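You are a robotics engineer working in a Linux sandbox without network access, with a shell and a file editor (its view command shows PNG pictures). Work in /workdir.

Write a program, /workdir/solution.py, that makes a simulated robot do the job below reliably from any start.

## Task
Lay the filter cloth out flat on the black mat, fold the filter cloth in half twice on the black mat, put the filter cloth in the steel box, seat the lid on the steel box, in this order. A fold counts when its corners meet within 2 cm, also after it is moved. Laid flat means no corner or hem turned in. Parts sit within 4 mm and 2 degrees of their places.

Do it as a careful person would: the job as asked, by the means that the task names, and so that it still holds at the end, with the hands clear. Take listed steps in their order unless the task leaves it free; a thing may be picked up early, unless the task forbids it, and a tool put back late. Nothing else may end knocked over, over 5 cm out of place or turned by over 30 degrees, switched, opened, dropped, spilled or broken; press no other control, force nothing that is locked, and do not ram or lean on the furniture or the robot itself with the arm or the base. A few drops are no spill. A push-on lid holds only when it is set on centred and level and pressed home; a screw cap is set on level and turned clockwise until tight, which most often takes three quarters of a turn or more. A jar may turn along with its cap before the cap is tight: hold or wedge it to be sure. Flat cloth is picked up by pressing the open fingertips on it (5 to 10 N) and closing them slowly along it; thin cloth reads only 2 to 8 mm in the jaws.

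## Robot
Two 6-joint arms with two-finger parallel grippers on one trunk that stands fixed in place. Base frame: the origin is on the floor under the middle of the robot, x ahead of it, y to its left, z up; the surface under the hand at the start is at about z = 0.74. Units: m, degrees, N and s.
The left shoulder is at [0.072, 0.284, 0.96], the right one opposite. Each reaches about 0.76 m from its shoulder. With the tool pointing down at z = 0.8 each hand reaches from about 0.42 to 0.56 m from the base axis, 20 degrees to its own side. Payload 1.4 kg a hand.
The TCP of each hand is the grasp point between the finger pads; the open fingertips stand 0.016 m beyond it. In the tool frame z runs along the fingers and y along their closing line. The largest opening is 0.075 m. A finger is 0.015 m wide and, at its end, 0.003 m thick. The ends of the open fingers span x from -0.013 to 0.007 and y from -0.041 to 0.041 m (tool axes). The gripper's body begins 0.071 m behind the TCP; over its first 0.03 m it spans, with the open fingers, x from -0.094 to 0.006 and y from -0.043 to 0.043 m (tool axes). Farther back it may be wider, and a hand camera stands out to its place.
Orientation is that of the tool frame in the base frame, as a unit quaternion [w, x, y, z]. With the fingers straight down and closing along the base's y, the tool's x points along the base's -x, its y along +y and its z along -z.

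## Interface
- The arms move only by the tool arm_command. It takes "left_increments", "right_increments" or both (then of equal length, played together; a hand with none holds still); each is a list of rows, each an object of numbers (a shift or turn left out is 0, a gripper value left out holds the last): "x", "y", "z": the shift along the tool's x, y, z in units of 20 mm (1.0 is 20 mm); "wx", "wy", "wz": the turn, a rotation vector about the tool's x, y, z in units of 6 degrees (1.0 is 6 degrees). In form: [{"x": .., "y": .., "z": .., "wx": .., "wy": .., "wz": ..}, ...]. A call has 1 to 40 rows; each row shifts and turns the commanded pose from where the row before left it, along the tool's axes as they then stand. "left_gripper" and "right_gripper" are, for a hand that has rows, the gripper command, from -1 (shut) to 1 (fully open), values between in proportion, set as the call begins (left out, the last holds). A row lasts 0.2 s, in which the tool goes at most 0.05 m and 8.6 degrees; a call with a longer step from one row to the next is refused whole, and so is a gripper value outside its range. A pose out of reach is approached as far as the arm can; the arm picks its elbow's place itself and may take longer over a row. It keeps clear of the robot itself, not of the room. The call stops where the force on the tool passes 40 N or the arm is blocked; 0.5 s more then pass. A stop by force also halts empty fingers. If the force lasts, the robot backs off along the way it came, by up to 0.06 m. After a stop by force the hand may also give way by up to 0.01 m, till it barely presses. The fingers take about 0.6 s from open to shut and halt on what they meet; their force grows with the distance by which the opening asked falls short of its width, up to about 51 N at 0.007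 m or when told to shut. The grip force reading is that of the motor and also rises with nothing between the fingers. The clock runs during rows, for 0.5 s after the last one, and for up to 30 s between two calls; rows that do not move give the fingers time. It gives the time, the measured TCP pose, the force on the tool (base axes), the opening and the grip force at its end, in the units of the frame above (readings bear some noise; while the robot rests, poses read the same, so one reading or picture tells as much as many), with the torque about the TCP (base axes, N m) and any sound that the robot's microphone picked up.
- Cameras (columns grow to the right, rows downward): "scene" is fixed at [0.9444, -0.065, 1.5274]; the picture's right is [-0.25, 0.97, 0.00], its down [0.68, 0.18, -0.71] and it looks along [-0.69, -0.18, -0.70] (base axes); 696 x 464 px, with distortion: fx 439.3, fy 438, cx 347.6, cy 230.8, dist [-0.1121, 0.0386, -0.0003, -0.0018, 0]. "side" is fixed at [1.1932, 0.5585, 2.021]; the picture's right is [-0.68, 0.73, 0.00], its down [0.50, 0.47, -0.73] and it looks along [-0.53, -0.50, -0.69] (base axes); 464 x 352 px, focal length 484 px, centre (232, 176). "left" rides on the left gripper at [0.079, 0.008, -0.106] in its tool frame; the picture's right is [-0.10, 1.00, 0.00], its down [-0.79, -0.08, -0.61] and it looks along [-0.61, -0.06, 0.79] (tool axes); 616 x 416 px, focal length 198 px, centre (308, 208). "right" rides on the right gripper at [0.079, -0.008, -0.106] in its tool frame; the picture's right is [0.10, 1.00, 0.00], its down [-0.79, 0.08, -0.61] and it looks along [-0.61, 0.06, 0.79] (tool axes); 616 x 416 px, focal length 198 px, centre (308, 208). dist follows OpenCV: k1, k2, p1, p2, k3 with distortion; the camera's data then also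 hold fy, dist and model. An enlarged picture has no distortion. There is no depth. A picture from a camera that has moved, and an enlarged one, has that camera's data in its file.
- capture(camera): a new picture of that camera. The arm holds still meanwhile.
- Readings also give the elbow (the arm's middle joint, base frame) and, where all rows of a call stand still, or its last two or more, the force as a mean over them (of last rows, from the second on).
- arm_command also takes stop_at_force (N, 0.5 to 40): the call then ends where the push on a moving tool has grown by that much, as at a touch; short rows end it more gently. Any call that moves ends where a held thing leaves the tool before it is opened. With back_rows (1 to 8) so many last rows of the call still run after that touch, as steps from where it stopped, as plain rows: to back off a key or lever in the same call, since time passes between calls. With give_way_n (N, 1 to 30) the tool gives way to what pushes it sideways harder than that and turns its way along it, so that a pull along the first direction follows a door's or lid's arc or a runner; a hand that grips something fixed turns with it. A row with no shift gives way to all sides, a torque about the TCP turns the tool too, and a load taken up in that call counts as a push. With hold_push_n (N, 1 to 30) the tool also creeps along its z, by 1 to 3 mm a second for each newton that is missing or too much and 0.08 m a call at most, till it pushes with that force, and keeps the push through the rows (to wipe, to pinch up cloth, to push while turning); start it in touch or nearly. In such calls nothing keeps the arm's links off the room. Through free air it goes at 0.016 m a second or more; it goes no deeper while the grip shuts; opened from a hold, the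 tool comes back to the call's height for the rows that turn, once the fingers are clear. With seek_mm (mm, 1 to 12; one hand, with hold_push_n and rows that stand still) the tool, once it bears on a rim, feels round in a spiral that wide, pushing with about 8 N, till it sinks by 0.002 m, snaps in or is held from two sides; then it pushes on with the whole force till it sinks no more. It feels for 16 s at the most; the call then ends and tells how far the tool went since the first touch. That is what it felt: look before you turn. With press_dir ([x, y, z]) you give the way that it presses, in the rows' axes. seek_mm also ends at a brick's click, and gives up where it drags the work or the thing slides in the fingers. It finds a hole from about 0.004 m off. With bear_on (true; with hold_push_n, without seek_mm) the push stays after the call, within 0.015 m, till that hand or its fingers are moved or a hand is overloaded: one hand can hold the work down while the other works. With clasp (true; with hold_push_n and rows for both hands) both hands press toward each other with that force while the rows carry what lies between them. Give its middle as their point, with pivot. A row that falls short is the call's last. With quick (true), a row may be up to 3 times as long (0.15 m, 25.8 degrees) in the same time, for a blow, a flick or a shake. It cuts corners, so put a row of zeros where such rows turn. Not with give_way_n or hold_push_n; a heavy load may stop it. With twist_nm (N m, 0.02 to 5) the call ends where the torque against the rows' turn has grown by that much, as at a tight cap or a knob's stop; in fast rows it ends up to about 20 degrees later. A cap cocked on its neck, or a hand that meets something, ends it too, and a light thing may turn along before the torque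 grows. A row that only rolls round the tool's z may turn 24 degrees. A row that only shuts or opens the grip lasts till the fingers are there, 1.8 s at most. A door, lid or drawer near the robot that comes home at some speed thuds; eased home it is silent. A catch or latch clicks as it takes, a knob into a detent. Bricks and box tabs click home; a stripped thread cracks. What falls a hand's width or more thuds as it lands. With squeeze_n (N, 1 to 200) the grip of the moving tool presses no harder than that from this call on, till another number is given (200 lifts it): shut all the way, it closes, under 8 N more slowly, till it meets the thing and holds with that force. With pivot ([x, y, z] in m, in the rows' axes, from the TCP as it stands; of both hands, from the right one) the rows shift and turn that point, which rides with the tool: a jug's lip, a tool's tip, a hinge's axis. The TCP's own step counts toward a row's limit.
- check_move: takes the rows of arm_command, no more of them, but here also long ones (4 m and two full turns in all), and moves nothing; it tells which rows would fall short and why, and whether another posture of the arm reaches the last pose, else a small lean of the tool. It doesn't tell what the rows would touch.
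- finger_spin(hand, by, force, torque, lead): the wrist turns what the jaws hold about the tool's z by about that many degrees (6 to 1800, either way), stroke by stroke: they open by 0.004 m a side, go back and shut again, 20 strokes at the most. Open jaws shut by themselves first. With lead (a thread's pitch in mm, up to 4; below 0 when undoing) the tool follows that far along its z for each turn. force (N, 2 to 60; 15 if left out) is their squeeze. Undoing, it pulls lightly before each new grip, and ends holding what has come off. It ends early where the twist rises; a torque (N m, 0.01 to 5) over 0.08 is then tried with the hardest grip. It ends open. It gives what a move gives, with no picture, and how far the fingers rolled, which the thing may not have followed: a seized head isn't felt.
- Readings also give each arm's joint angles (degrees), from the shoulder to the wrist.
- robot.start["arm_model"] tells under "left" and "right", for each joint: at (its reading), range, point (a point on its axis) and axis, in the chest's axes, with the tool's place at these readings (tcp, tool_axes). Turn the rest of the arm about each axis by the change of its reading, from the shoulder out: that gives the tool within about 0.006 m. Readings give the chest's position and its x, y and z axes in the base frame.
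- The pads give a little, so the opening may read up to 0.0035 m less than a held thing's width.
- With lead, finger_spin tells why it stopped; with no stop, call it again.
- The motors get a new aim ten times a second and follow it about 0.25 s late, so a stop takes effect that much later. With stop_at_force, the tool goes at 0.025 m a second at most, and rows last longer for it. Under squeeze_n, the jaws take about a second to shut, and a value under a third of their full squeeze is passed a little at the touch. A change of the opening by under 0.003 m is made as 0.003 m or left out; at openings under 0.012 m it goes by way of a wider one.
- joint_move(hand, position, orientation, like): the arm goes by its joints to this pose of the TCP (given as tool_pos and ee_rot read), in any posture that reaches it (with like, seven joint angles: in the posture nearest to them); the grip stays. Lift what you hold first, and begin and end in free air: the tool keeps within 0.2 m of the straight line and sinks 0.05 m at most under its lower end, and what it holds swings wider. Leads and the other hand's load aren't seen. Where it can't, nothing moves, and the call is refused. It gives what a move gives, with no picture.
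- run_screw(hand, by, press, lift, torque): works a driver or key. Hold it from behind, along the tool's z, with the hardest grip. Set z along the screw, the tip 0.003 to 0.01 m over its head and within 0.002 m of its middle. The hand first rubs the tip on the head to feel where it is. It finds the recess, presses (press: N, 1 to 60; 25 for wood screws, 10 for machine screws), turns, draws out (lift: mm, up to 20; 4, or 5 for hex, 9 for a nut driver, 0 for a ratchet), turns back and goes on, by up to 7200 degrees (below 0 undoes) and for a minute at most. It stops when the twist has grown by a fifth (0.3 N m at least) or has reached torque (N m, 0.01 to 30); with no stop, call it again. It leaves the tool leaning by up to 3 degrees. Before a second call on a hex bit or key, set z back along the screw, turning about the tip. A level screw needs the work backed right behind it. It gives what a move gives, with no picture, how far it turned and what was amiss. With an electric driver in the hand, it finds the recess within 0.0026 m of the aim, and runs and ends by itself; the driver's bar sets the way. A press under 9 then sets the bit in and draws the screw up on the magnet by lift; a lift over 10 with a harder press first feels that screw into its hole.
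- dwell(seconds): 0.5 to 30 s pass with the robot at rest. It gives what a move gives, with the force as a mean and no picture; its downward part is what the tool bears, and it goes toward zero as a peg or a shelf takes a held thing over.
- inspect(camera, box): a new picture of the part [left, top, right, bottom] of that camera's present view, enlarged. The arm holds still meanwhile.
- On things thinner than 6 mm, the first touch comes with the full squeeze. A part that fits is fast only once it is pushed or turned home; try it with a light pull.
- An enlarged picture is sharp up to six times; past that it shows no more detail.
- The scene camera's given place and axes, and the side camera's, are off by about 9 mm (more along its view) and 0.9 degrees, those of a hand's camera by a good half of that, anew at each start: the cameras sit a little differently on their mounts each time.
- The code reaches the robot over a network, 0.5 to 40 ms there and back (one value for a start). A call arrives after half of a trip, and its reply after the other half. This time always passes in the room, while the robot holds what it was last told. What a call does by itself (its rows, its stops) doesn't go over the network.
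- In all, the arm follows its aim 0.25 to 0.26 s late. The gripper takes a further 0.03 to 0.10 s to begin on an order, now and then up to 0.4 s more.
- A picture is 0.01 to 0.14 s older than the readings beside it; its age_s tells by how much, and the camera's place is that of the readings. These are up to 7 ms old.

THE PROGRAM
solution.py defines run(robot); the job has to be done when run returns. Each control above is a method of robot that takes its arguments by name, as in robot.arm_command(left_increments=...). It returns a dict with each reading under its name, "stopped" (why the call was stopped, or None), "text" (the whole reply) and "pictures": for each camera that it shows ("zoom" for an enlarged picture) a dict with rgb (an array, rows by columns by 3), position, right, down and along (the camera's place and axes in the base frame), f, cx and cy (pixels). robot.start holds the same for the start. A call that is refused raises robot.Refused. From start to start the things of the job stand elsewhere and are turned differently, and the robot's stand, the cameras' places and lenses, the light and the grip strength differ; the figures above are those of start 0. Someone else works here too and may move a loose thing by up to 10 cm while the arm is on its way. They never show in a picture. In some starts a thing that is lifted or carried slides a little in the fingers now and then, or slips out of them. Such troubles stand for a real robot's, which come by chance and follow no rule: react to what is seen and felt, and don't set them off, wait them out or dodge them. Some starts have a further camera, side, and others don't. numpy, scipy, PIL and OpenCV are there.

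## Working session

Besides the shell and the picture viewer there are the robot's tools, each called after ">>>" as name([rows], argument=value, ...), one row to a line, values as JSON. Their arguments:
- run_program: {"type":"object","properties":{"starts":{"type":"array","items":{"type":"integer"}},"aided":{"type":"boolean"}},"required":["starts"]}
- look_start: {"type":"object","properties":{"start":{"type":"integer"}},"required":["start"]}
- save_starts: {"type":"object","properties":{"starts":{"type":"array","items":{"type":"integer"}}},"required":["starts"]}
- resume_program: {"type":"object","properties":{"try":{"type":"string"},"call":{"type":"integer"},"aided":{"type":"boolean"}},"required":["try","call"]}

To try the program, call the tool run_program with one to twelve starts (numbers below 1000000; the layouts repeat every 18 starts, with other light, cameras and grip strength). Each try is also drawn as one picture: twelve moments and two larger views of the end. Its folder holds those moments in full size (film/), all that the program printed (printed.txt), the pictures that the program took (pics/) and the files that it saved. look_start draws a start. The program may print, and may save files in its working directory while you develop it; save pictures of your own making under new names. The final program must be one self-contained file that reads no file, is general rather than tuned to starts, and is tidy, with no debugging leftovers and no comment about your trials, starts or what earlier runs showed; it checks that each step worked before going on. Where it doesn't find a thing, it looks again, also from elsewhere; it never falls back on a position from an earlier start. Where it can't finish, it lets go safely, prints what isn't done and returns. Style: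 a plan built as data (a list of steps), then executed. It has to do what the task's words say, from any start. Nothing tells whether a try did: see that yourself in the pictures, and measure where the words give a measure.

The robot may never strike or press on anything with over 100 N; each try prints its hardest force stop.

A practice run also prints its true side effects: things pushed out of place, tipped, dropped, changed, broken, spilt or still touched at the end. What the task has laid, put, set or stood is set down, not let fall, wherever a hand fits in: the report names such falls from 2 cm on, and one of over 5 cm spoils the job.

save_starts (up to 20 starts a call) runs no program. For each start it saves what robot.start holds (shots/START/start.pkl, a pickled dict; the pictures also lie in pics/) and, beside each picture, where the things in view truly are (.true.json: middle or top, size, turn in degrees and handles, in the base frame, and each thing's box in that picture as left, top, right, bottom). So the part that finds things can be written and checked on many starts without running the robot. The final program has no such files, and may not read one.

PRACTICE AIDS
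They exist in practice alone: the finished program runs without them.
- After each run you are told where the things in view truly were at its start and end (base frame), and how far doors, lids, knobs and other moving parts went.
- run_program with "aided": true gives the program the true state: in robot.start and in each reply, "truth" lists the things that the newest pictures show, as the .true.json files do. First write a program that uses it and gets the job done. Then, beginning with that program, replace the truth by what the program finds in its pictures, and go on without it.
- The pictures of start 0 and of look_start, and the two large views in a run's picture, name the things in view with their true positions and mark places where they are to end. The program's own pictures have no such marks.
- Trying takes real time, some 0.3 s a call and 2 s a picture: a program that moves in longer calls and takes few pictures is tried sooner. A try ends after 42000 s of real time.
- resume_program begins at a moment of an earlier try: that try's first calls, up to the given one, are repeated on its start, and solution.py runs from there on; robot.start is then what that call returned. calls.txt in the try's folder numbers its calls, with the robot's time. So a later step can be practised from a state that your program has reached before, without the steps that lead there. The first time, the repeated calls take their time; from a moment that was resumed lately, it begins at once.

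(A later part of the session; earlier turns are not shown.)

```bash
cd /workdir; cat src/g_cloth_hands.py src/h_cloth_steps.py
```

```text
# ---------------------------------------------------------------- handling the cloth

CLOTH_SIDE = 0.318
LAYER = 0.002
SCOOP_OPENINGS = {1: 0.028, 2: 0.044, 4: 0.052}
SCOOP_MARGIN = 0.007
PRESS_FORCE = 7.0
HOVER = 0.09
HOLDING = 0.0011


def side_of(hand):
    return 1 if hand.name == 'left' else -1


def upright(hand, tip, facing=None, tilt=0.0):
    """Joint angles for this place with the fingers pointing down as nearly as they can, facing so or as now."""
    way = hand.outward(tip)
    roll = np.clip(hand.q[5] if facing is None else facing - way, JOINT_LOW[5], JOINT_HIGH[5])
    guess = np.r_[hand.joints(tip, grip_axes(way, tilt))[:5], roll]
    return hand.reach(tip, grip_axes(way + roll, tilt, way), guess, np.r_[left_of(direction(way)), 0])


def watch_pose(hand, xy):
    """A pose high by the shoulder from which the hand's camera sees this place clear of the fingers."""
    way, far = hand.outward(xy), norm(xy - hand.foot[:2])
    tilt = np.clip(np.arctan2(far - 0.13, 0.45) - rad(8), rad(12), rad(45))
    return upright(hand, at(hand.foot[:2] + 0.24 * direction(way), 0.33), way, tilt)


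def park_pose(hand):
    """A pose off to the arm's own side, out of the other's way and of the cameras' view."""
    way = hand.outward((0, 0)) / 4 + side_of(hand) * rad(55)
    return upright(hand, at(hand.foot[:2] + 0.27 * direction(way), 0.3), way, rad(20))


def look_round(rig, xy, margin):
    """Pictures of this place from all cameras, with both hands out of the way."""
    rig.travel({hand: watch_pose(hand, xy) for hand in rig.hands})
    return rig.fixed_views([at(xy)], margin) + [rig.look(hand.name) for hand in rig.hands]


def tipped(toward, angle):
    """The turn that tips this level direction downward."""
    return turn(np.r_[left_of(toward), 0] * angle)


class Scoop:
    """A grasp in which one finger holds the cloth down and the other sweeps a corner up against it."""

    def __init__(self, hand, xy, bisector, layers, swing, side, least_tilt):
        self.hand, self.xy, self.bisector, self.layers = hand, xy, bisector, layers
        self.style, self.opening = (swing, side, least_tilt), SCOOP_OPENINGS[layers]
        self.inward = direction(heading(bisector) + swing)
        self.facing = hand.outward(xy) + wrap(heading(self.inward) + side * np.pi / 2 - hand.outward(xy))
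        self.middle = xy + self.inward * (self.opening / 2 - SCOOP_MARGIN) + self.opening / 2 * (
            bisector - self.inward * np.cos(swing))
        self.pinch = self.middle + 0.35 * self.opening * self.inward
        lean = tipped(self.inward, -layers * LAYER / 2 / self.opening)
        for self.tilt in np.arange(least_tilt, rad(43), rad(2)):
            self.axes = lean @ grip_axes(self.facing, self.tilt)
            self.q = hand.joints(at(self.middle), self.axes)
            self.possible = hand.can_take(self.q)
            if self.possible:
                break
        fingers = hand.fingers(self.q, self.opening)
        self.possible = self.possible and all(thing.gaps(fingers).min() > 0.004 for thing in hand.obstacles.values())
        self.balls = hand.balls(self.q)
        self.cost = (self.tilt / rad(30)) ** 2 + (swing / rad(25)) ** 2

    def pose(self, height, xy=None):
        tip = at(self.middle if xy is None else xy, height + 0.005 * np.sin(self.tilt) + self.layers * LAYER / 4)
        return self.hand.reach(tip, self.axes, self.q, self.axes[:, 1])

    def aimed(self, outline, within):
        """This scoop, put right by an outline seen from close by; None if its place is not in that."""
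        if not len(outline.points):
            return None
        corners = [corner.xy for corner in outline.corners if corner.inward @ self.bisector > 0.3]
        places = sorted(corners, key=lambda xy: norm(xy - self.xy)) + [outline.points[outline.nearest(self.xy)]]
        xy = next((xy for xy in places if norm(xy - self.xy) < within), None)
        return None if xy is None else Scoop(self.hand, xy, self.bisector, self.layers, *self.style)

    def miss(self):
        return self.hand.tip[:2] - self.middle

    def holds(self):
        return self.hand.width > HOLDING + (self.layers - 1) * 0.6 * LAYER

    def hem(self, toward):
        """The heading of the corner's hem that runs more nearly that way."""
        angle = wrap(heading(toward) - heading(self.bisector))
        return heading(toward) - angle + np.copysign(np.pi / 4, angle)

    def carrying(self, hem, yaw, over, bend):
        """Axes that keep a line of this heading level, the cloth yawed, turned over about it and bent at the tips."""
        body = left_of(direction(hem)) * np.sign(left_of(direction(hem)) @ self.bisector)
        return about_z(yaw) @ tipped(body, over) @ tipped(self.inward, bend - np.pi / 2) @ self.axes


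def scoop_options(hand, corner, layers=1, tilts=(0,), swings=(0, 15, -15, 30, -30)):
    """The scoops of this corner that the hand can make, the easiest first."""
    options = [Scoop(hand, corner.xy, corner.inward, layers, rad(swing), side, rad(tilt))
               for swing in swings for side in (1, -1) for tilt in tilts]
    return sorted((scoop for scoop in options if scoop.possible), key=lambda scoop: scoop.cost)


def press_down(rig, scoops):
    """Set the open fingertips on their places, once more if they miss, and press."""
    rig.line({s.hand: [s.pose(0.024)] for s in scoops}, rows=3)
    astray, leads = scoops, dict.fromkeys(scoops, 0.0)
    for _ in range(2):
        rig.line({s.hand: [s.pose(0.009, s.middle + leads[s])] for s in astray}, rows=2)
        rig.line({s.hand: [s.pose(-0.003, s.middle + leads[s])] for s in astray}, speed=0.03)
        note(' miss', *[np.array([s.miss() @ s.inward, s.miss() @ left_of(s.inward)]) for s in astray])
        astray = [s for s in astray if abs(s.miss() @ s.inward) > 0.0035 or norm(s.miss()) > 0.006]
        leads = {s: -0.7 * s.miss() for s in astray}
        if not astray or _:
            break
        rig.line({s.hand: [s.pose(0.02, s.middle + leads[s])] for s in astray}, rows=2)
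    rig.play({s.hand: [s.hand.goal] for s in scoops}, loads={s.hand: s.hand.bearing(-PRESS_FORCE * UP) for s in scoops})


def take(rig, scoops, within=0.025):
    """Look closely, press the open fingers down and shut them slowly; the scoops as made, or None."""
    made = {scoop.hand: scoop for scoop in scoops}
    idle = {hand: park_pose(hand) for hand in rig.hands if hand not in made}
    for _ in range(3):
        if not rig.travel({s.hand: s.pose(HOVER) for s in scoops} | idle, openings={s.hand: s.opening for s in scoops}):
            return None
        idle = {}
        scoops = [s.aimed(cloth_outline([rig.look(s.hand.name)]), within) for s in scoops]
        if None in scoops:
            note('aim failed')
            return None
        made.update({s.hand: s for s in scoops})
        press_down(rig, scoops)
        note(*[f'press {s.hand.name[0]} {(s.xy * 1e3).round()} in {np.degrees(heading(s.inward)):.0f} face {np.degrees(s.facing):.0f} tilt {np.degrees(s.tilt):.0f} z{(s.hand.tip[2] - MAT_Z) * 1e3:.0f} off {s.miss() @ s.inward * 1e3:.0f},{s.miss() @ left_of(s.inward) * 1e3:.0f} F{s.hand.force[2]:.0f} |' for s in scoops])
        rig.grip({s.hand: 0.0 for s in scoops}, rows=4, squeeze_n=30)
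        for scoop in scoops:
            scoop.pinch = scoop.hand.tip[:2]
        rig.line({s.hand: [s.pose(0.009, s.pinch)] for s in scoops}, speed=0.1)
        stage('held', scoops)
        scoops = [scoop for scoop in scoops if not scoop.holds()]
        if not scoops:
            return list(made.values())
        rig.grip({scoop.hand: scoop.opening for scoop in scoops})
        rig.line({s.hand: [s.pose(0.05, s.pinch)] for s in scoops})
    return None


def let_go(rig, hands, opening=0.018):
    """Open the fingers a little and draw them back off the cloth."""
    rig.grip(dict.fromkeys(hands, opening), rows=2)
    routes = {}
    for hand in hands:
        tip, axes = hand.pose()
        routes[hand] = [hand.reach(tip - back * axes[:, 2] + up * UP, axes, hand.q)
                        for back, up in ((0.024, 0.006), (0.04, 0.03))]
    rig.line(routes, speed=0.12)


def put_down(rig):
    """Lower whatever the hands still hold to just over the mat, and let it go."""
    for hand in rig.hands:
        if hand.opening == 0 and hand.width > HOLDING and hand.tip[2] > MAT_Z + 0.04:
            side = side_of(hand)
            place = np.clip(hand.tip[:2] * [1, side], [-0.12, 0.08], [0.05, 0.14]) * [1, side]
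            rig.line({hand: [upright(hand, at(place, 0.015))]}, speed=0.15)
        if hand.opening == 0:
            let_go(rig, [hand], 0.03)


# ---------------------------------------------------------------- spreading

LAYING = ((0.3, 0.295, 85, -35), (0.2, 0.19, 70, -5), (0.11, 0.09, 45, 20), (0.05, 0.035, 20, 40), (0, 0.014, 0, 50))


class Site:
    """Where the cloth is to lie: its middle, and the way that leads from its near hem to its far one."""

    def __init__(self, middle, ahead):
        self.middle, self.ahead, self.left = np.array(middle), direction(ahead), left_of(direction(ahead))

    def xy(self, ahead, left=0.0):
        return self.middle + ahead * self.ahead + left * self.left


def choose_site(rig):
    near = max(-0.2, rig.left.foot[0] / 2 + rig.right.foot[0] / 2 + 0.245)
    return Site((near + CLOTH_SIDE / 2, 0.032), 0.0)


class Hold:
    """A corner in the jaws, and how the hand must turn to lay the cloth ahead of it on the site."""

    def __init__(self, scoop, toward, site):
        self.scoop, self.hand, self.hem = scoop, scoop.hand, scoop.hem(toward)
        self.yaw = heading(toward) - self.hem + wrap(heading(-side_of(self.hand) * site.left) - heading(toward))
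        self.flips = direction(heading(scoop.bisector) + self.yaw) @ site.ahead < 0

    def joints(self, tip, share, steep, bend, guess):
        """For the cloth turned so far to the site, falling away ahead so steeply and bent so at the fingertips."""
        over, bend = (np.pi - steep, -bend) if self.flips else (steep, bend)
        yaw = share * self.yaw
        return self.hand.reach(tip, self.scoop.carrying(self.hem, yaw, over, bend), guess,
                               np.r_[direction(self.hem + yaw), 0])

    def strain(self, site):
        """How far the wrist would fall short of keeping the hem untwisted."""
        lying = self.scoop.facing + self.yaw - self.flips * side_of(self.hand) * np.pi / 2
        hanging = lying + side_of(self.hand) * np.pi / 4
        rolls = [facing - self.hand.outward(site.xy(ahead, side_of(self.hand) * 0.14))
                 for facing, ahead in ((hanging, 0.2), (lying, -0.15))]
        return sum((max(abs(roll) - rad(112), 0) / rad(60)) ** 2 for roll in rolls)


def best_pair(rig, site, corners, limit):
    """The cheapest scoops of two corners, by the left hand and the right, that keep the arms apart."""
    choices = [[(s.cost + min(Hold(s, other.xy - corner.xy, site).strain(site), 2.5), s)
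                for s in scoop_options(hand, corner)]
               for hand, corner, other in zip(rig.hands, corners, corners[::-1])]
    pairs = sorted(((a + b, s, t) for a, s in choices[0] for b, t in choices[1]), key=lambda pair: pair[0])
    return next(((cost, [s, t]) for cost, s, t in pairs if cost < limit and gap_between(s.balls, t.balls) > 0.03),
                (np.inf, None))


def choose_hem(rig, site, outline, shunned):
    """Scoops for the two pointed places of the outline that most likely span a whole hem."""
    def corner_cost(corner):
        return min(corner.doubt, 12) / 4 + 3 * sum(norm(corner.xy - xy) < 0.03 for xy in shunned)

    pairs = [(corner_cost(a) + corner_cost(b) + abs(norm(a.xy - b.xy) - CLOTH_SIDE + 0.01) / 0.04
              + min(outline.bulge(a.xy, b.xy) / 0.03, 2), a, b)
             for a, b in permutations(outline.corners, 2)
             if norm(a.xy - b.xy) > 0.18 and unit(a.xy - b.xy) @ site.left > -0.35]
    best = (np.inf, None)
    for cost, *corners in sorted(pairs, key=lambda pair: pair[0]):
        extra, scoops = best_pair(rig, site, corners, 2 * (best[0] - cost)) if cost < best[0] else (0, None)
        if scoops:
            best = (cost + extra / 2, scoops)
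    note('hem cost', float(best[0]))
    return best[1]


def choose_corner(rig, outline, shunned):
    """A scoop, by the left hand if it can, of the place of the outline that is most likely a corner."""
    options = [(min(corner.doubt, 30) / 3 + scoop.cost + 4 * (hand is rig.right)
                + 5 * sum(norm(corner.xy - xy) < 0.03 for xy in shunned), scoop)
               for corner in outline.corners for hand in rig.hands for scoop in scoop_options(hand, corner)[:1]]
    return [min(options, key=lambda option: option[0])[1]] if options else None


def trail_out(rig, site, scoop):
    """Hang the cloth by one corner and trail it over the mat, which brings its other corners out."""
    hand, side = scoop.hand, side_of(scoop.hand)
    start, end = site.xy(0.14, 0.02 - 0.17 * side), site.xy(-0.11, 0.03 + 0.16 * side)
    facing = hand.outward(site.middle)
    rise = [upright(hand, at((hand.tip[:2] + start) / 2, 0.28)), upright(hand, at(start, 0.46), facing)]
    fall = [upright(hand, at(start + share * (end - start), height), facing)
            for share, height in ((0.14, 0.39), (0.8, 0.09), (1, 0.012))]
    if rig.line({hand: rise}, speed=0.25) and rig.line({hand: fall}, speed=0.18):
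        let_go(rig, [hand], 0.03)


def hang_and_lay(rig, site, scoops):
    """Lift the cloth by two places, draw it taut, and lay it out by drawing it toward the robot."""
    left, right = rig.hands
    holds = [Hold(s, t.xy - s.xy, site) for s, t in (scoops, scoops[::-1])]
    middle, across = (left.tip + right.tip)[:2] / 2, (left.tip - right.tip)[:2]
    swing, span = wrap(heading(site.left) - heading(across)), norm(across)
    front = 0.01 - CLOTH_SIDE / 2
    top = site.xy(front + 0.34)

    def lead(stops, **options):
        routes = {hand: [hand.q] for hand in rig.hands}
        for xy, width, height, share, steep, bend in stops:
            way = direction(heading(across) + share * swing)
            for hold in holds:
                tip = at(xy + side_of(hold.hand) * width / 2 * way, height)
                routes[hold.hand].append(hold.joints(tip, share, steep(hold), bend(hold), routes[hold.hand][-1]))
        return rig.line({hand: route[1:] for hand, route in routes.items()}, **options)

    def rising(share):
        return (lambda hold: np.pi / 2 * (2 - share if hold.flips else share),
                lambda hold: (1 - share) * np.pi / 2 * (-1 if hold.flips else 1) - share * rad(45))

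    def fixed(steep, bend):
        return lambda hold: rad(steep), lambda hold: rad(bend)

    if not lead([(middle + share ** 2 * (top - middle), max(0.96 * span, share * 0.2), 0.02 + 0.32 * share ** 0.7, share,
                  *rising(share ** 0.6)) for share in (0.1, 0.25, 0.5, 0.75, 1)], speed=0.22):
        return
    for _ in range(8):
        span = norm(left.tip - right.tip)
        if not lead([(top, span + 0.03, 0.34, 1, *rising(1))], speed=0.05):
            return
        if norm(left.tip - right.tip) < span + 0.018:
            break
    span = norm(left.tip - right.tip)
    note('taut', float(span), 'flips', [h.flips for h in holds], [round(np.degrees(h.yaw)) for h in holds])
    aside = np.array([max(-0.13 - site.xy(front)[0], 0.02), 0.035]) * (span > CLOTH_SIDE + 0.035)
    if lead([(site.xy(front + ahead) + aside * (1 - ahead / 0.3), span + VARIANT['pull'], height, 1, *fixed(steep, bend))
             for ahead, height, steep, bend in LAYING], speed=0.16):
        stage('laid', scoops)
        let_go(rig, rig.hands)


def flaw(outline, site):
    """How far the outline is from the whole square lying on the mat; under 1, no corner or hem is turned in."""
    quad = outline.quad(site.ahead)
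    if quad is None:
        return np.inf
    sides = [(a.xy, b.xy) for a, b in zip(quad, quad[1:] + quad[:1])]
    note('quad', 'sides', np.array([norm(a - b) for a, b in sides]), 'bulge', np.array([outline.bulge(a, b, 0.03) for a, b in sides]), 'blunt', np.array([c.blunt for c in quad]), 'angle', [round(np.degrees(c.angle)) for c in quad])
    return max([(1 - outline.area / CLOTH_SIDE ** 2) / 0.04]
               + [max(c.blunt / 0.009, (np.abs(c.xy) - MAT_HALF).max() / 0.008) for c in quad]
               + [max((CLOTH_SIDE - norm(a - b)) / 0.016, outline.bulge(a, b, 0.03) / 0.012) for a, b in sides])


def see_cloth(rig, xy, margin):
    outline = cloth_outline(look_round(rig, np.array(xy), margin))
    stage(f'area {outline.area:.4f}')
    return outline


def spread_cloth(rig, site, rounds=8):
    outline, shunned = see_cloth(rig, (-0.06, 0.2), 0.25), []
    for tried in range(rounds):
        heap = outline.area < 0.035 and np.ptp(outline.points, axis=0).max() < 0.27 or outline.middle[1] > 0.2
        scoops = (not heap and choose_hem(rig, site, outline, shunned)) or choose_corner(rig, outline, shunned)
        made = scoops and take(rig, scoops, 0.035)
        shunned = [] if made else shunned + [scoop.xy for scoop in scoops or []]
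        if made and len(made) == 2:
            hang_and_lay(rig, site, made)
        elif made:
            trail_out(rig, site, made[0])
        put_down(rig)
        outline = see_cloth(rig, (0.0, 0.04), 0.24)
        if flaw(outline, site) < 1 + VARIANT['lax'] * tried:
            return outline
    raise Failed('the cloth does not lie flat')


# ---------------------------------------------------------------- folding

FOLD_ARC = ((0.02, 0.07), (0.11, 0.21), (0.3, 0.37), (0.5, 0.44), (0.7, 0.39), (0.86, 0.24), (0.96, 0.07), (1, 0))


def fold_route(scoop, other, goal, lowest):
    """Joint angles that carry a scooped corner over onto the goal, and how badly the arm manages that."""
    hand, hem = scoop.hand, scoop.hem(other.xy - scoop.xy)
    along, inset = direction(hem), scoop.pinch - scoop.xy
    start, end = scoop.pinch, goal + 2 * (inset @ along) * along - inset
    route, strain = [scoop.q], 0.0
    for share, rise in FOLD_ARC:
        tip = at(start + share * (end - start) - 0.003 * along, lowest + rise * norm(end - start))
        over = np.pi - 2 * np.arctan2(rise, share)
        axes = scoop.carrying(hem, 0, over, np.pi / 2 - over * 140 / 180)
        route.append(hand.reach(tip, axes, route[-1], np.r_[along, 0]))
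        place, actual = hand.pose(route[-1])
        strain = max(strain, norm(place - tip) / 0.002 + norm((axes.T - actual.T) @ np.r_[along, 0]) / 0.3)
    return route[1:], strain


def plan_fold(rig, corners, goals, layers):
    """The cost and the scoops, by the left hand and the right, that best carry the corners onto the goals."""
    choices = []
    for hand, corner, other, goal in zip(rig.hands, corners, corners[::-1], goals):
        choices.append([])
        for scoop in scoop_options(hand, corner, layers, (0,) if layers == 1 else (10, 24, 36), (0, 15, -15)):
            route, strain = fold_route(scoop, other, goal, (2 * layers + 3) * LAYER)
            stops = np.array([scoop.pose(HOVER), scoop.q] + route)
            between = interp1d(range(len(stops)), stops, axis=0)(np.linspace(0, len(stops) - 1, 2 * len(stops) - 1))
            choices[-1].append((scoop.cost + strain, scoop, [hand.balls(q) for q in between]))
    plans = [(a + b + max(0.035 - min(map(gap_between, left_balls, right_balls)), 0) / 0.005, [s, t])
             for a, s, left_balls in choices[0] for b, t, right_balls in choices[1]]
    return min(plans, key=lambda plan: plan[0], default=(np.inf, None))


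def fold(rig, ways, layers):
    """Take two corners and lay them over onto their goals, in the easiest of these ways."""
    plans = [plan_fold(rig, corners, goals, layers) + (goals,) for corners, goals in ways]
    note('fold plan', *[float(plan[0]) for plan in plans])
    _, scoops, goals = min(plans, key=lambda plan: plan[0])
    scoops = scoops and take(rig, scoops)
    if not scoops:
        raise Failed('the corners cannot be taken')
    routes = {s.hand: fold_route(s, t, goal, (2 * layers + 3) * LAYER)[0]
              for s, t, goal in zip(scoops, scoops[::-1], goals)}
    if rig.line({h: r[:5] for h, r in routes.items()}, speed=0.12):
        stage('mid', scoops, 0.1)
    if rig.line({h: r[5:] for h, r in routes.items()}, speed=0.1):
        note('folded', *[hand.tip - hand.pose(r[-1])[0] for hand, r in routes.items()], 'goals', *goals, [round(np.degrees(np.arccos(-h.pose()[1][2, 2]))) for h in rig.hands])
        stage('down', scoops, 0.08)
        let_go(rig, rig.hands)
    put_down(rig)
    return goals


def fold_far_to_near(rig, site, outline):
    near_left, far_left, far_right, near_right = outline.quad(site.ahead)
    fold(rig, [((far_left, far_right), (near_left.xy, near_right.xy))], 1)
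    return see_cloth(rig, site.xy(-0.07), 0.18)


def fold_sideways(rig, site, outline):
    near_left, far_left, far_right, near_right = outline.quad(site.ahead)
    goals = fold(rig, [((far_left, near_left), (far_right.xy, near_right.xy)),
                       ((near_right, far_right), (near_left.xy, far_left.xy))], 2)
    site.stack = min(goals, key=lambda xy: xy @ site.ahead)
    return see_cloth(rig, site.xy(-0.07), 0.18)
```

```bash
cd /workdir; cat src/i_box.py dev/harness.py dev/x7.py dev/xl.py dev/build.py dev/load.py dev/sh2.py dev/an20.py dev/an27.py dev/an29.py; ls runs; ls runs/012* | head -50
```

```text
# ---------------------------------------------------------------- into the box

BOX_HALF = 0.1015
BOX_RIM = 0.048


def box_route(scoop, packet, box, yaw, flipped):
    """Joint angles that hang the folded cloth up and trail it into the box, and how badly the arm manages that."""
    hand, body, swing = scoop.hand, scoop.bisector, about_z(yaw)[:2, :2]
    held = scoop.pinch - packet.middle
    length = ((packet.corners() - packet.middle - held) @ body).max()
    end = box.middle + swing @ (held - 2 * flipped * (held @ body) * body)
    onward = swing @ body * (1 - 2 * flipped)
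    touch = length - VARIANT['short']
    lifting = [(packet.middle + held + share * length * body, rise, 0, over, bend) for share, rise, over, bend in (
        (0.15, 0.4 * length, 35, 45), (0.5, 0.85 * length, 70, 15), (0.6, length + 0.085, 90, 0))]
    laying = [(end + share * touch * onward, rise, yaw, 180 - over if flipped else over, -bend if flipped else bend)
              for share, rise, over, bend in ((1, length + 0.085, 90, 0), (1, length + 0.004, 90, 0),
                                              (0.66, 0.72 * length, 70, 15), (0.3, 0.37 * length, 45, 35),
                                              (0, VARIANT['drop'], 5, VARIANT['last']))]
    between = ((lifting[-1][0] + laying[0][0]) / 2, length + 0.085, yaw / 2, 90, 0)
    route, strain, level = [scoop.q], 0.0, heading(body) + np.pi / 2
    for xy, rise, turned, over, bend in lifting + [between] + laying:
        axes = scoop.carrying(level, turned, rad(over), rad(bend))
        route.append(hand.reach(at(xy, rise), axes, route[-1]))
        place, actual = hand.pose(route[-1])
        strain = max(strain, norm(place - at(xy, rise)) / 0.002 + norm(turn_vector(axes.T @ actual)) / rad(12)
                     + max(0.005 - box.gaps(hand.balls(route[-1])).min(), 0) / 0.004)
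    return route[1:], strain


def plan_boxing(hand, grip, packet, box):
    """The scoop, the turn and the side up with which the hand best brings the folded cloth into the box."""
    plans = []
    for scoop in scoop_options(hand, grip, 4, (0, 20), (0,)):
        for quarter in (-1, 0, 1, 2, -2):
            yaw = wrap(box.yaw - packet.yaw, np.pi / 2) + quarter * np.pi / 2
            if abs(scoop.facing + yaw - hand.outward(box.middle)) < rad(110):
                plans += [(scoop.cost / 2 + abs(quarter) / 4 + box_route(scoop, packet, box, yaw, flipped)[1], scoop, yaw, flipped)
                          for flipped in (False, True)]
    note('box plan', [(round(float(p[0]), 1), round(np.degrees(p[1].facing)), round(np.degrees(p[2])), p[3]) for p in sorted(plans, key=lambda p: p[0])[:3]])
    return min(plans, key=lambda plan: plan[0])[1:]


def box_cloth(rig, site, outline):
    box = rig.obstacles['box']
    centre, _, angle = cv2.minAreaRect(np.float32(outline.points))
    packet = Square(centre, rad(angle), CLOTH_SIDE / 4)
    grip = min(outline.corners, key=lambda corner: norm(corner.xy - site.stack))
    side = np.sign((packet.middle - grip.xy) @ site.left)
    if VARIANT['grip'] != 'corner':
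        grip.inward = direction(packet.yaw + side * np.pi / 2)
        grip.xy = outline.points[outline.nearest(packet.middle - 0.08 * grip.inward + VARIANT['along'] * direction(packet.yaw))]
    else:
        grip.inward = direction(packet.yaw + side * np.pi / 4)
    scoop, yaw, flipped = plan_boxing(rig.right, grip, packet, box)
    made = take(rig, [scoop], 0.02)
    if not made:
        raise Failed('the folded cloth cannot be taken')
    route = box_route(made[0], packet, box, yaw, flipped)[0]
    if rig.line({rig.right: route[:5]}, speed=0.15):
        stage('hanging', made, 0.2)
    if rig.line({rig.right: route[5:]}, speed=0.1):
        stage('laid in', made, 0.17)
        let_go(rig, [rig.right], 0.022)
    see_cloth(rig, box.middle, 0.13)


# ================= dev harness
import pickle, time, base64, zlib
np.set_printoptions(precision=3, suppress=True, linewidth=200)
def pack(sv):
    d = dict(sv.__dict__); d['fixed'] = {k: {**v, 'rgb': v['rgb'].shape} for k, v in d['fixed'].items()}
    return pickle.dumps(d)
def unpack(b):
    sv = Survey.__new__(Survey); sv.__dict__.update(pickle.loads(b))
    sv.fixed = {k: {**v, 'rgb': np.zeros(v['rgb'], np.uint8)} for k, v in sv.fixed.items()}
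    return sv
class Spy:
    def __init__(s, robot, n=0):
        s.robot, s.start, s.Refused, s.n, s.log, s.rig, s.extra, s.truth, s.t = robot, robot.start, robot.Refused, n, [], None, None, robot.start.get('truth'), 0
        s.states = {}
    def __getattr__(s, name):
        f = getattr(s.robot, name)
        def g(**k):
            if s.rig is not None:
                s.states[s.n] = dict(survey=pack(s.rig.survey), hands=[dict(aim=s.aims[i], goal=h.goal, load=s.loads[i], opening=h.opening) for i, h in enumerate(s.rig.hands)])
            r = f(**k); s.n += 1; s.t = r.get('time_s', s.t)
            if s.rig is not None: s.aims = [h.aim.copy() for h in s.rig.hands]; s.loads = [h.load.copy() for h in s.rig.hands]
            if r.get('truth'): s.truth = r['truth']
            s.log.append(dict(n=s.n, name=name, args=k, reply=dict(r), x=None if s.rig is None else s.rig.survey.x.copy(), aims=getattr(s, 'aims', None)))
            if name == 'arm_command':
                odd = [l for l in r['text'].split('\n') if not l.startswith(('left_', 'right_', 'chest', 'time_s', 'truth', 'stops so far')) and 'joints allow' not in l]
                if odd: note('!!', ' '.join(odd)[:130])
            return r
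        return g
    def attach(s, rig):
        s.rig = rig; s.aims = [h.aim.copy() for h in rig.hands]; s.loads = [h.load.copy() for h in rig.hands]
    def thing(s, name):
        return next((t for t in s.truth if t['name'] == name), None)
    def save(s):
        if s.rig is not None:
            s.states[s.n] = dict(survey=pack(s.rig.survey), hands=[dict(aim=h.aim, goal=h.goal, load=h.load, opening=h.opening) for h in s.rig.hands])
        for e in s.log:
            for p in e['reply'].get('pictures', {}).values():
                if not isinstance(p['rgb'], bytes): p['rgb'] = cv2.imencode('.jpg', p['rgb'][:, :, ::-1], [cv2.IMWRITE_JPEG_QUALITY, 97, cv2.IMWRITE_JPEG_SAMPLING_FACTOR, cv2.IMWRITE_JPEG_SAMPLING_FACTOR_444])[1].tobytes()
        pickle.dump(dict(log=s.log, states=s.states, start=s.start, extra=dict(mat=s.mat, more=s.extra)), open('log.pkl', 'wb'))
def dev_rig(robot):
    if RESUME is None:
        spy = Spy(robot); survey = start_survey(spy); rig = Rig(spy, survey); spy.attach(rig)
        spy.mat = spy.thing('black mat') if spy.truth else None
        return spy, rig, False
    n, st, start = pickle.loads(zlib.decompress(base64.b64decode(RESUME)))
    spy = Spy(robot, n); survey = unpack(st['survey'])
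    spy.start = {**start, **{k: v for k, v in robot.start.items()}}; spy.mat = start.get('mat')
    rig = Rig(spy, survey)
    for h, d in zip(rig.hands, st['hands']): h.__dict__.update(d)
    spy.attach(rig)
    return spy, rig, True
def to_mat(spy, p):
    m = spy.mat; p = np.array(p, float)
    return (p - [m['top'][0], m['top'][1], 0]) @ about_z(rad(m['yaw'] + 90))
SPY = []
def note(*a):
    with open('notes.txt', 'a') as f: print(f'[{SPY[0].n} {SPY[0].t:.0f}s]' if SPY else '', *[(x * 1e3).round().astype(int).tolist() if isinstance(x, np.ndarray) else f'{x:.3f}' if isinstance(x, float) else x for x in a], file=f)
def say(spy, *a): note(*a)
def stage(tag, scoops=None, margin=None):
    spy = SPY[0]; rig = spy.rig; n0 = spy.n
    if scoops:
        if margin: rig.fixed_views([s.hand.tip for s in scoops], margin)
        elif spy.truth: spy.capture(camera=scoops[0].hand.name)
    T = next((t for e in spy.log[::-1][:(spy.n - n0 if scoops else 6)] for t in e['reply'].get('truth') or [] if t['name'] == 'filter cloth'), None)
    if spy.truth and TRUE_THINGS: true_things(spy)
    if T is None: return note('==', tag, *[f'w{s.hand.width * 1e4:.0f}' for s in scoops or []])
    C = to_mat(spy, T['own_corners'])
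    if not scoops: return note('==', tag, 'open', T['lies_open'], 'top', T['top_z'], C - [0, 0, MAT_Z])
    out = []
    for s in scoops:
        t, A = s.hand.pose(); k = np.argsort(norm(C - t, axis=1))[:s.layers]
        out += [f'{s.hand.name[0]} w{s.hand.width * 1e4:.0f} z{(t[2] - MAT_Z) * 1e3:.0f} pinch {(s.pinch - s.xy) @ s.inward * 1e3:.0f} tool', (C[k] - t) @ A]
    note('  ', tag, *out)
def run(robot):
    spy, rig, resumed = dev_rig(robot); SPY[:] = [spy]
    try: experiment(spy, rig, resumed)
    except Exception:
        import traceback; print(traceback.format_exc()[-100:]); note(traceback.format_exc())
    spy.save()
ARCS=[((0.02, 0.07), (0.11, 0.21), (0.3, 0.37), (0.5, 0.44), (0.7, 0.39), (0.86, 0.24), (0.96, 0.07), (1, 0)),
      ((0.02, 0.07), (0.11, 0.2), (0.3, 0.32), (0.5, 0.36), (0.68, 0.3), (0.83, 0.17), (0.95, 0.05), (1, 0)),
      ((0.02, 0.07), (0.11, 0.17), (0.3, 0.22), (0.5, 0.22), (0.7, 0.18), (0.85, 0.11), (0.96, 0.04), (1, 0))]
def experiment(spy,rig,resumed):
    global FOLD_ARC
    n=layout(spy); true_things(spy); k=[1,2,4,5,7,8,9,10,12,13,14,17].index(n)
    SCOOP_OPENINGS[1]=(.024,.030)[k%2]; FOLD_ARC=ARCS[k%3]
    VARIANT.update([dict(grip='corner',short=.025,drop=.022),dict(along=-.03)][k//2%2]); note(n,SCOOP_OPENINGS,'arc',k%3,VARIANT)
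    learn_arms(rig); site=choose_site(rig)
    o=spread_cloth(rig,site,6); o=fold_far_to_near(rig,site,o); o=fold_sideways(rig,site,o); box_cloth(rig,site,o)
def snap(rig,h,box=(238,140,378,234)): return rig.robot.inspect(camera=h.name,box=list(box))
def truth_corners(rig):
    spy=rig.robot
    for cam in('scene','side','right','left'):
        spy.inspect(camera=cam,box=[0,0,60,40]) if False else spy.capture(camera=cam)
        if spy.thing('filter cloth'): break
    return to_mat(spy,spy.thing('filter cloth')['own_corners'])
def by_site(C,site):
    ways=[a*site.ahead+b*site.left for a,b in((-1,1),(1,1),(1,-1),(-1,-1))]
    return [max(C,key=lambda c:c[:2]@w) for w in ways]
def flipped(A0,h,inward,al,be):
    f=unit(inward-(inward@h)*h)
    return turn(np.cross(UP,np.r_[f,0])*al)@turn(np.cross(UP,np.r_[inward,0])*(be-np.pi/2))@A0
LIDS=np.array([[0.263, -0.644], [0.659, -0.388], [0.683, -0.403], [0.705, -0.352], [0.706, -0.343], [0.647, -0.348], [0.618, -0.231], [0.623, -0.29], [0.678, -0.251], [0.73, -0.211], [0.639, -0.254], [0.581, -0.254], [0.667, -0.355], [0.643, -0.302], [0.608, -0.395], [0.644, -0.39], [0.686, -0.363], [0.642, -0.254]])
def layout(spy):
    t=spy.thing('steel lid'); return int(norm(LIDS-t['centre'][:2],axis=1).argmin())
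TRUE_THINGS=True
def last_truth(spy,name):
    return next((t for e in spy.log[::-1] for t in e['reply'].get('truth') or [] if t['name']==name),None) or next(t for t in spy.start['truth'] if t['name']==name)
def true_square(spy,name,half=.103,height=.048):
    t=last_truth(spy,name); return Square(to_mat(spy,t['centre']),rad(t['yaw']-spy.mat['yaw']),half,height)
def true_things(spy):
    spy.rig.obstacles.update(box=true_square(spy,'steel box',.103,.048),lid=true_square(spy,'steel lid',.105,.008),knob=true_square(spy,'steel lid',.014,.035))
VARIANT=dict(pull=.008,short=0,drop=.018,last=75,grip='side',along=0,lax=.12)
# build.py exp.py [run_dir call]  -> dev solution ; build.py final -> final solution
import sys,glob,pickle,base64,zlib
src=''.join(open(f).read() for f in sorted(glob.glob('/workdir/src/[a-y]_*.py')))
if sys.argv[1]=='final':
    out=''.join(l for l in (src+open('/workdir/src/z_run.py').read()).splitlines(True) if not l.lstrip().startswith(('note(','stage(')))
else:
    res=None
    if len(sys.argv)>2:
        D=pickle.load(open(f'/workdir/runs/{sys.argv[2]}/log.pkl','rb'));n=int(sys.argv[3])
        st={k:v for k,v in D['start'].items() if k not in('pictures','text')}
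        for e in D['log']:
            if e['n']<=n: st.update({k:v for k,v in e['reply'].items() if k not in('pictures','text')})
        if 'mat' not in st: st['mat']=next((t for t in D['start'].get('truth',[]) if t['name']=='black mat'),None)
        res=base64.b64encode(zlib.compress(pickle.dumps((n,D['states'][n],st)))).decode()
    out=src+open('/workdir/dev/harness.py').read()+f'RESUME={res!r}\n'+open('/workdir/dev/xl.py').read()+open(sys.argv[1]).read()
compile(out,'s','exec');open('/workdir/solution.py','w').write(out)
import sys,pickle,json,time,glob
for f in sorted(glob.glob('/workdir/src/[a-y]_*.py')): exec(compile(open(f).read(),f,'exec'))
np.set_printoptions(precision=3,suppress=True,linewidth=200)
class Log:
    """views of a logged run"""
    def __init__(s,name):
        s.D=pickle.load(open(f'/workdir/runs/{name}/log.pkl','rb')); s.log=s.D['log']; s.by={e['n']:e for e in s.log}
    def survey(s,n):
        k=min(k for k in s.D['states'] if k>=n); sv=Survey.__new__(Survey); sv.__dict__.update(pickle.loads(s.D['states'][k]['survey'])); sv.fixed={k:{**v,'rgb':np.zeros(v['rgb'],np.uint8)} for k,v in getattr(sv,'fixed',{}).items()}; return sv
    def pics(s): return [(e['n'],e['name'],e['args']['camera']) for e in s.log if e['name'] in('capture','inspect')]
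    def view(s,n,register=True):
        e=s.by[n]; cam=e['args']['camera']; p=dict(next(iter(e['reply']['pictures'].values())))
        p['rgb']=cv2.imdecode(np.frombuffer(p['rgb'],np.uint8),1)[:,:,::-1]
        sv=s.survey(n); v=sv.view(cam,p)
        if cam in HANDS and register:
            if e['name']=='capture': v.registered=sv.register(v)
            else:
                m=max(k for k,nm,c in s.pics() if k<n and nm=='capture' and c==cam); w=s.view(m); v.place,v.axes=w.place,w.axes
        v.hidden=s.rig(n,sv).hidden(v)
        return v
    def rig(s,n,sv=None):
        st=dict(s.D['start'])
        for e in s.log:
            if e['n']<=n: st.update({k:v for k,v in e['reply'].items() if k.startswith(('left_','right_'))})
        r=type('R',(),dict(start=st)); return Rig(r,sv or s.survey(n))
    def looks(s):
        'groups of pictures taken without a move between'
        out=[];cur=[]
        for e in s.log:
            if e['name'] in('capture','inspect'): cur.append(e['n'])
            elif cur: out.append(cur);cur=[]
        return out+([cur] if cur else [])
    def corners(s,ns):
        T=next((t for t in map(s.truth,ns) if t),None); return None if T is None else s.to_mat(T['own_corners'])
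    def truth(s,n,name='filter cloth'):
        T=s.by[n]['reply'].get('truth') or []; return next((t for t in T if t['name']==name),None)
    def to_mat(s,p):
        m=s.D['extra']['mat'] if s.D.get('extra') else next(t for t in s.D['start']['truth'] if t['name']=='black mat')
        return (np.array(p,float)-[m['top'][0],m['top'][1],0])@about_z(rad(m['yaw']+90))
def sheet(ims,cols,out='/workdir/dev/t.png',w=None):
    if w: ims=[cv2.resize(i,(w,int(round(w*i.shape[0]/i.shape[1]))),interpolation=cv2.INTER_AREA) for i in ims]
    H=max(i.shape[0] for i in ims); W=max(i.shape[1] for i in ims)
    ims=[np.pad(i,((0,H-i.shape[0]),(0,W-i.shape[1]),(0,0))) for i in ims]
    while len(ims)%cols: ims.append(np.zeros_like(ims[0]))
    cv2.imwrite(out,np.vstack([np.hstack(ims[k:k+cols]) for k in range(0,len(ims),cols)])[:,:,::-1])
def top(v,o=None,C=None,low=(-.26,-.24),high=(.24,.46),cs=True):
    g=TABLE_GRID; im=np.ascontiguousarray(g.draw(v,v.rgb,MAT_Z+.001).astype(np.uint8))
    P=lambda p:tuple(int(round(k)) for k in g.cell(p)[::-1])
    if o is not None and len(o.points):
        cv2.polylines(im,[np.int32(np.round(g.cell(o.points)[:,::-1]))],True,(0,255,0),1)
        for c in (o.corners if cs else []):
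            cv2.line(im,P(c.xy),P(c.xy+.02*c.inward),(0,255,255),1); cv2.putText(im,f'{c.doubt:.0f}',P(c.xy-.015*c.inward),0,.45,(255,255,0) if c.doubt<4 else (0,200,255))
    if C is not None:
        for i,p in enumerate(C): cv2.circle(im,P(p),4,(255,0,0),1)
    a,b=g.cell(low).astype(int),g.cell(high).astype(int)
    return np.ascontiguousarray(im[a[0]:b[0],a[1]:b[1]])
# sh2.py cols w run:n ... raw pictures from several runs
exec(open('/workdir/dev/load.py').read())
cols,w=int(sys.argv[1]),int(sys.argv[2]); ims=[]; L={}
for a in sys.argv[3:]:
    run,ns=a.split(':'); G=L.setdefault(run,Log(run))
    for n in map(int,ns.split(',')):
        p=next(iter(G.by[n]['reply']['pictures'].values())); im=cv2.imdecode(np.frombuffer(p['rgb'],np.uint8),1)[:,:,::-1].copy()
        im=cv2.resize(im,(w,int(w*im.shape[0]/im.shape[1])),interpolation=cv2.INTER_AREA)
        cv2.putText(im,f"{run[4:]} {n} {G.by[n]['args']['camera']}",(4,16),0,.55,(0,255,255),2); ims.append(im)
sheet(ims,cols)
# an20.py camidx cols width run... : one camera of every look_round
exec(open('/workdir/dev/load.py').read())
k,cols,w=map(int,sys.argv[1:4]); ims=[]
for run in sys.argv[4:]:
    G=Log(run); L=[ns for ns in G.looks() if len(ns)>=5][2:]
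    for ns in L[:cols]:
        v=G.view(ns[k]); im=top(v,None,G.corners(ns),low=(-.25,-.2),high=(.22,.27)); cv2.putText(im,f'{run[4:]} {ns[k]}',(4,16),0,.6,(0,255,255),2); ims.append(im)
    while len(ims)%cols: ims.append(np.zeros_like(ims[0]))
sheet(ims,cols,w=w)
# an27.py cols w run[:i,j].. : outline + corners of look_rounds
exec(open('/workdir/dev/load.py').read())
cols,w=map(int,sys.argv[1:3]); ims=[]
for a in sys.argv[3:]:
    run,_,idx=a.partition(':'); G=Log(run); L=[ns for ns in G.looks() if len(ns)>=5]
    for i in (map(int,idx.split(',')) if idx else range(2,len(L))):
        ns=L[i]; V=[G.view(n) for n in ns if G.by[n]['name']=='inspect']; o=cloth_outline(V); C=G.corners(ns)
        im=top(V[0],o,C,low=(-.25,-.2),high=(.22,.27)); cv2.putText(im,f'{run[4:]} {ns[0]}',(4,16),0,.6,(0,255,255),2)
        for c in o.corners: cv2.putText(im,f'b{c.blunt*1e3:.0f}',tuple(int(k) for k in ((c.xy+.04*c.inward-(-.25,-.2))*1e3)[::-1]),0,.5,(255,0,255),2)
        if C is not None:
            for p in C: cv2.putText(im,f'z{(p[2]-MAT_Z)*1e3:.0f}',tuple(int(k) for k in ((p[:2]+.085*unit(o.middle-p[:2])-(-.25,-.2))*1e3)[::-1]),0,.5,(200,0,0),2)
        ims.append(im)
sheet(ims,cols,w=w)
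# an29.py prefix : scoop table (single layer)
import sys,re,glob,numpy as np
for f in sorted(glob.glob(f'/workdir/runs/{sys.argv[1]}_*/notes.txt')):
    t=open(f).read(); op=re.search(r'\{1: ([\d.]+)',t)[1]; out=[]
    for l in t.split('\n'):
        if ' held ' in l:
            for h,w,z,p,tool in re.findall(r'(\w) w(\d+) z(-?\d+) pinch (-?\d+) tool (\[\[.*?\]\])',l):
                T=eval(tool)
                if len(T)==1: out.append(f"{h}{w}p{p}:{T[0][2]}"+('' if abs(T[0][0])<14 and abs(T[0][1])<7 else f'({T[0][0]},{T[0][1]})'))
    print(f.split('/')[3][9:],op,' '.join(out))
002_start3
003_start14
003_start3
003_start7
004_start3
004_start5
005_start15
005_start16
005_start2
005_start5
005_start6
005_start8
006_start1
006_start10
006_start17
006_start3
006_start5
006_start7
007_start5
007_start7
008_start1
008_start11
008_start12
008_start13
008_start16
008_start17
008_start2
008_start3
008_start4
008_start6
008_start8
008_start9
009_start17
010_start1
010_start10
010_start12
010_start13
010_start14
010_start17
010_start2
010_start4
010_start5
010_start7
010_start8
010_start9
011_start0
011_start1
011_start11
011_start12
011_start3
011_start4
011_start8
011_start9
012_start1
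012_start10
012_start12
012_start13
012_start14
012_start17
012_start2
012_start4
012_start5
012_start7
012_start8
012_start9
runs/012_start1:
calls.txt
film
film.png
log.pkl
notes.txt
pics
printed.txt
solution.py

runs/012_start10:
calls.txt
film
film.png
log.pkl
notes.txt
pics
printed.txt
solution.py

runs/012_start12:
calls.txt
film
film.png
log.pkl
notes.txt
pics
printed.txt
solution.py

runs/012_start13:
calls.txt
film
film.png
log.pkl
notes.txt
pics
printed.txt
solution.py

runs/012_start14:
calls.txt
film
film.png
log.pkl
notes.txt
pics
printed.txt
solution.py
```

```bash
cd /workdir; python3 dev/an20.py 0 7 230 012_start1 012_start2 012_start4 012_start5 012_start7 012_start8; cp dev/t.png dev/t1.png; python3 dev/an20.py 0 7 230 012_start9 012_start10 012_start12 012_start13 012_start14 012_start17; cp dev/t.png dev/t2.png
```

```text
Traceback (most recent call last):
  File "/workdir/dev/an20.py", line 9, in <module>
    sheet(ims,cols,w=w)
    ~~~~~^^^^^^^^^^^^^^
  File "<string>", line 42, in sheet
ValueError: max() iterable argument is empty
Traceback (most recent call last):
  File "/workdir/dev/an20.py", line 9, in <module>
    sheet(ims,cols,w=w)
    ~~~~~^^^^^^^^^^^^^^
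  File "<string>", line 42, in sheet
ValueError: max() iterable argument is empty
```

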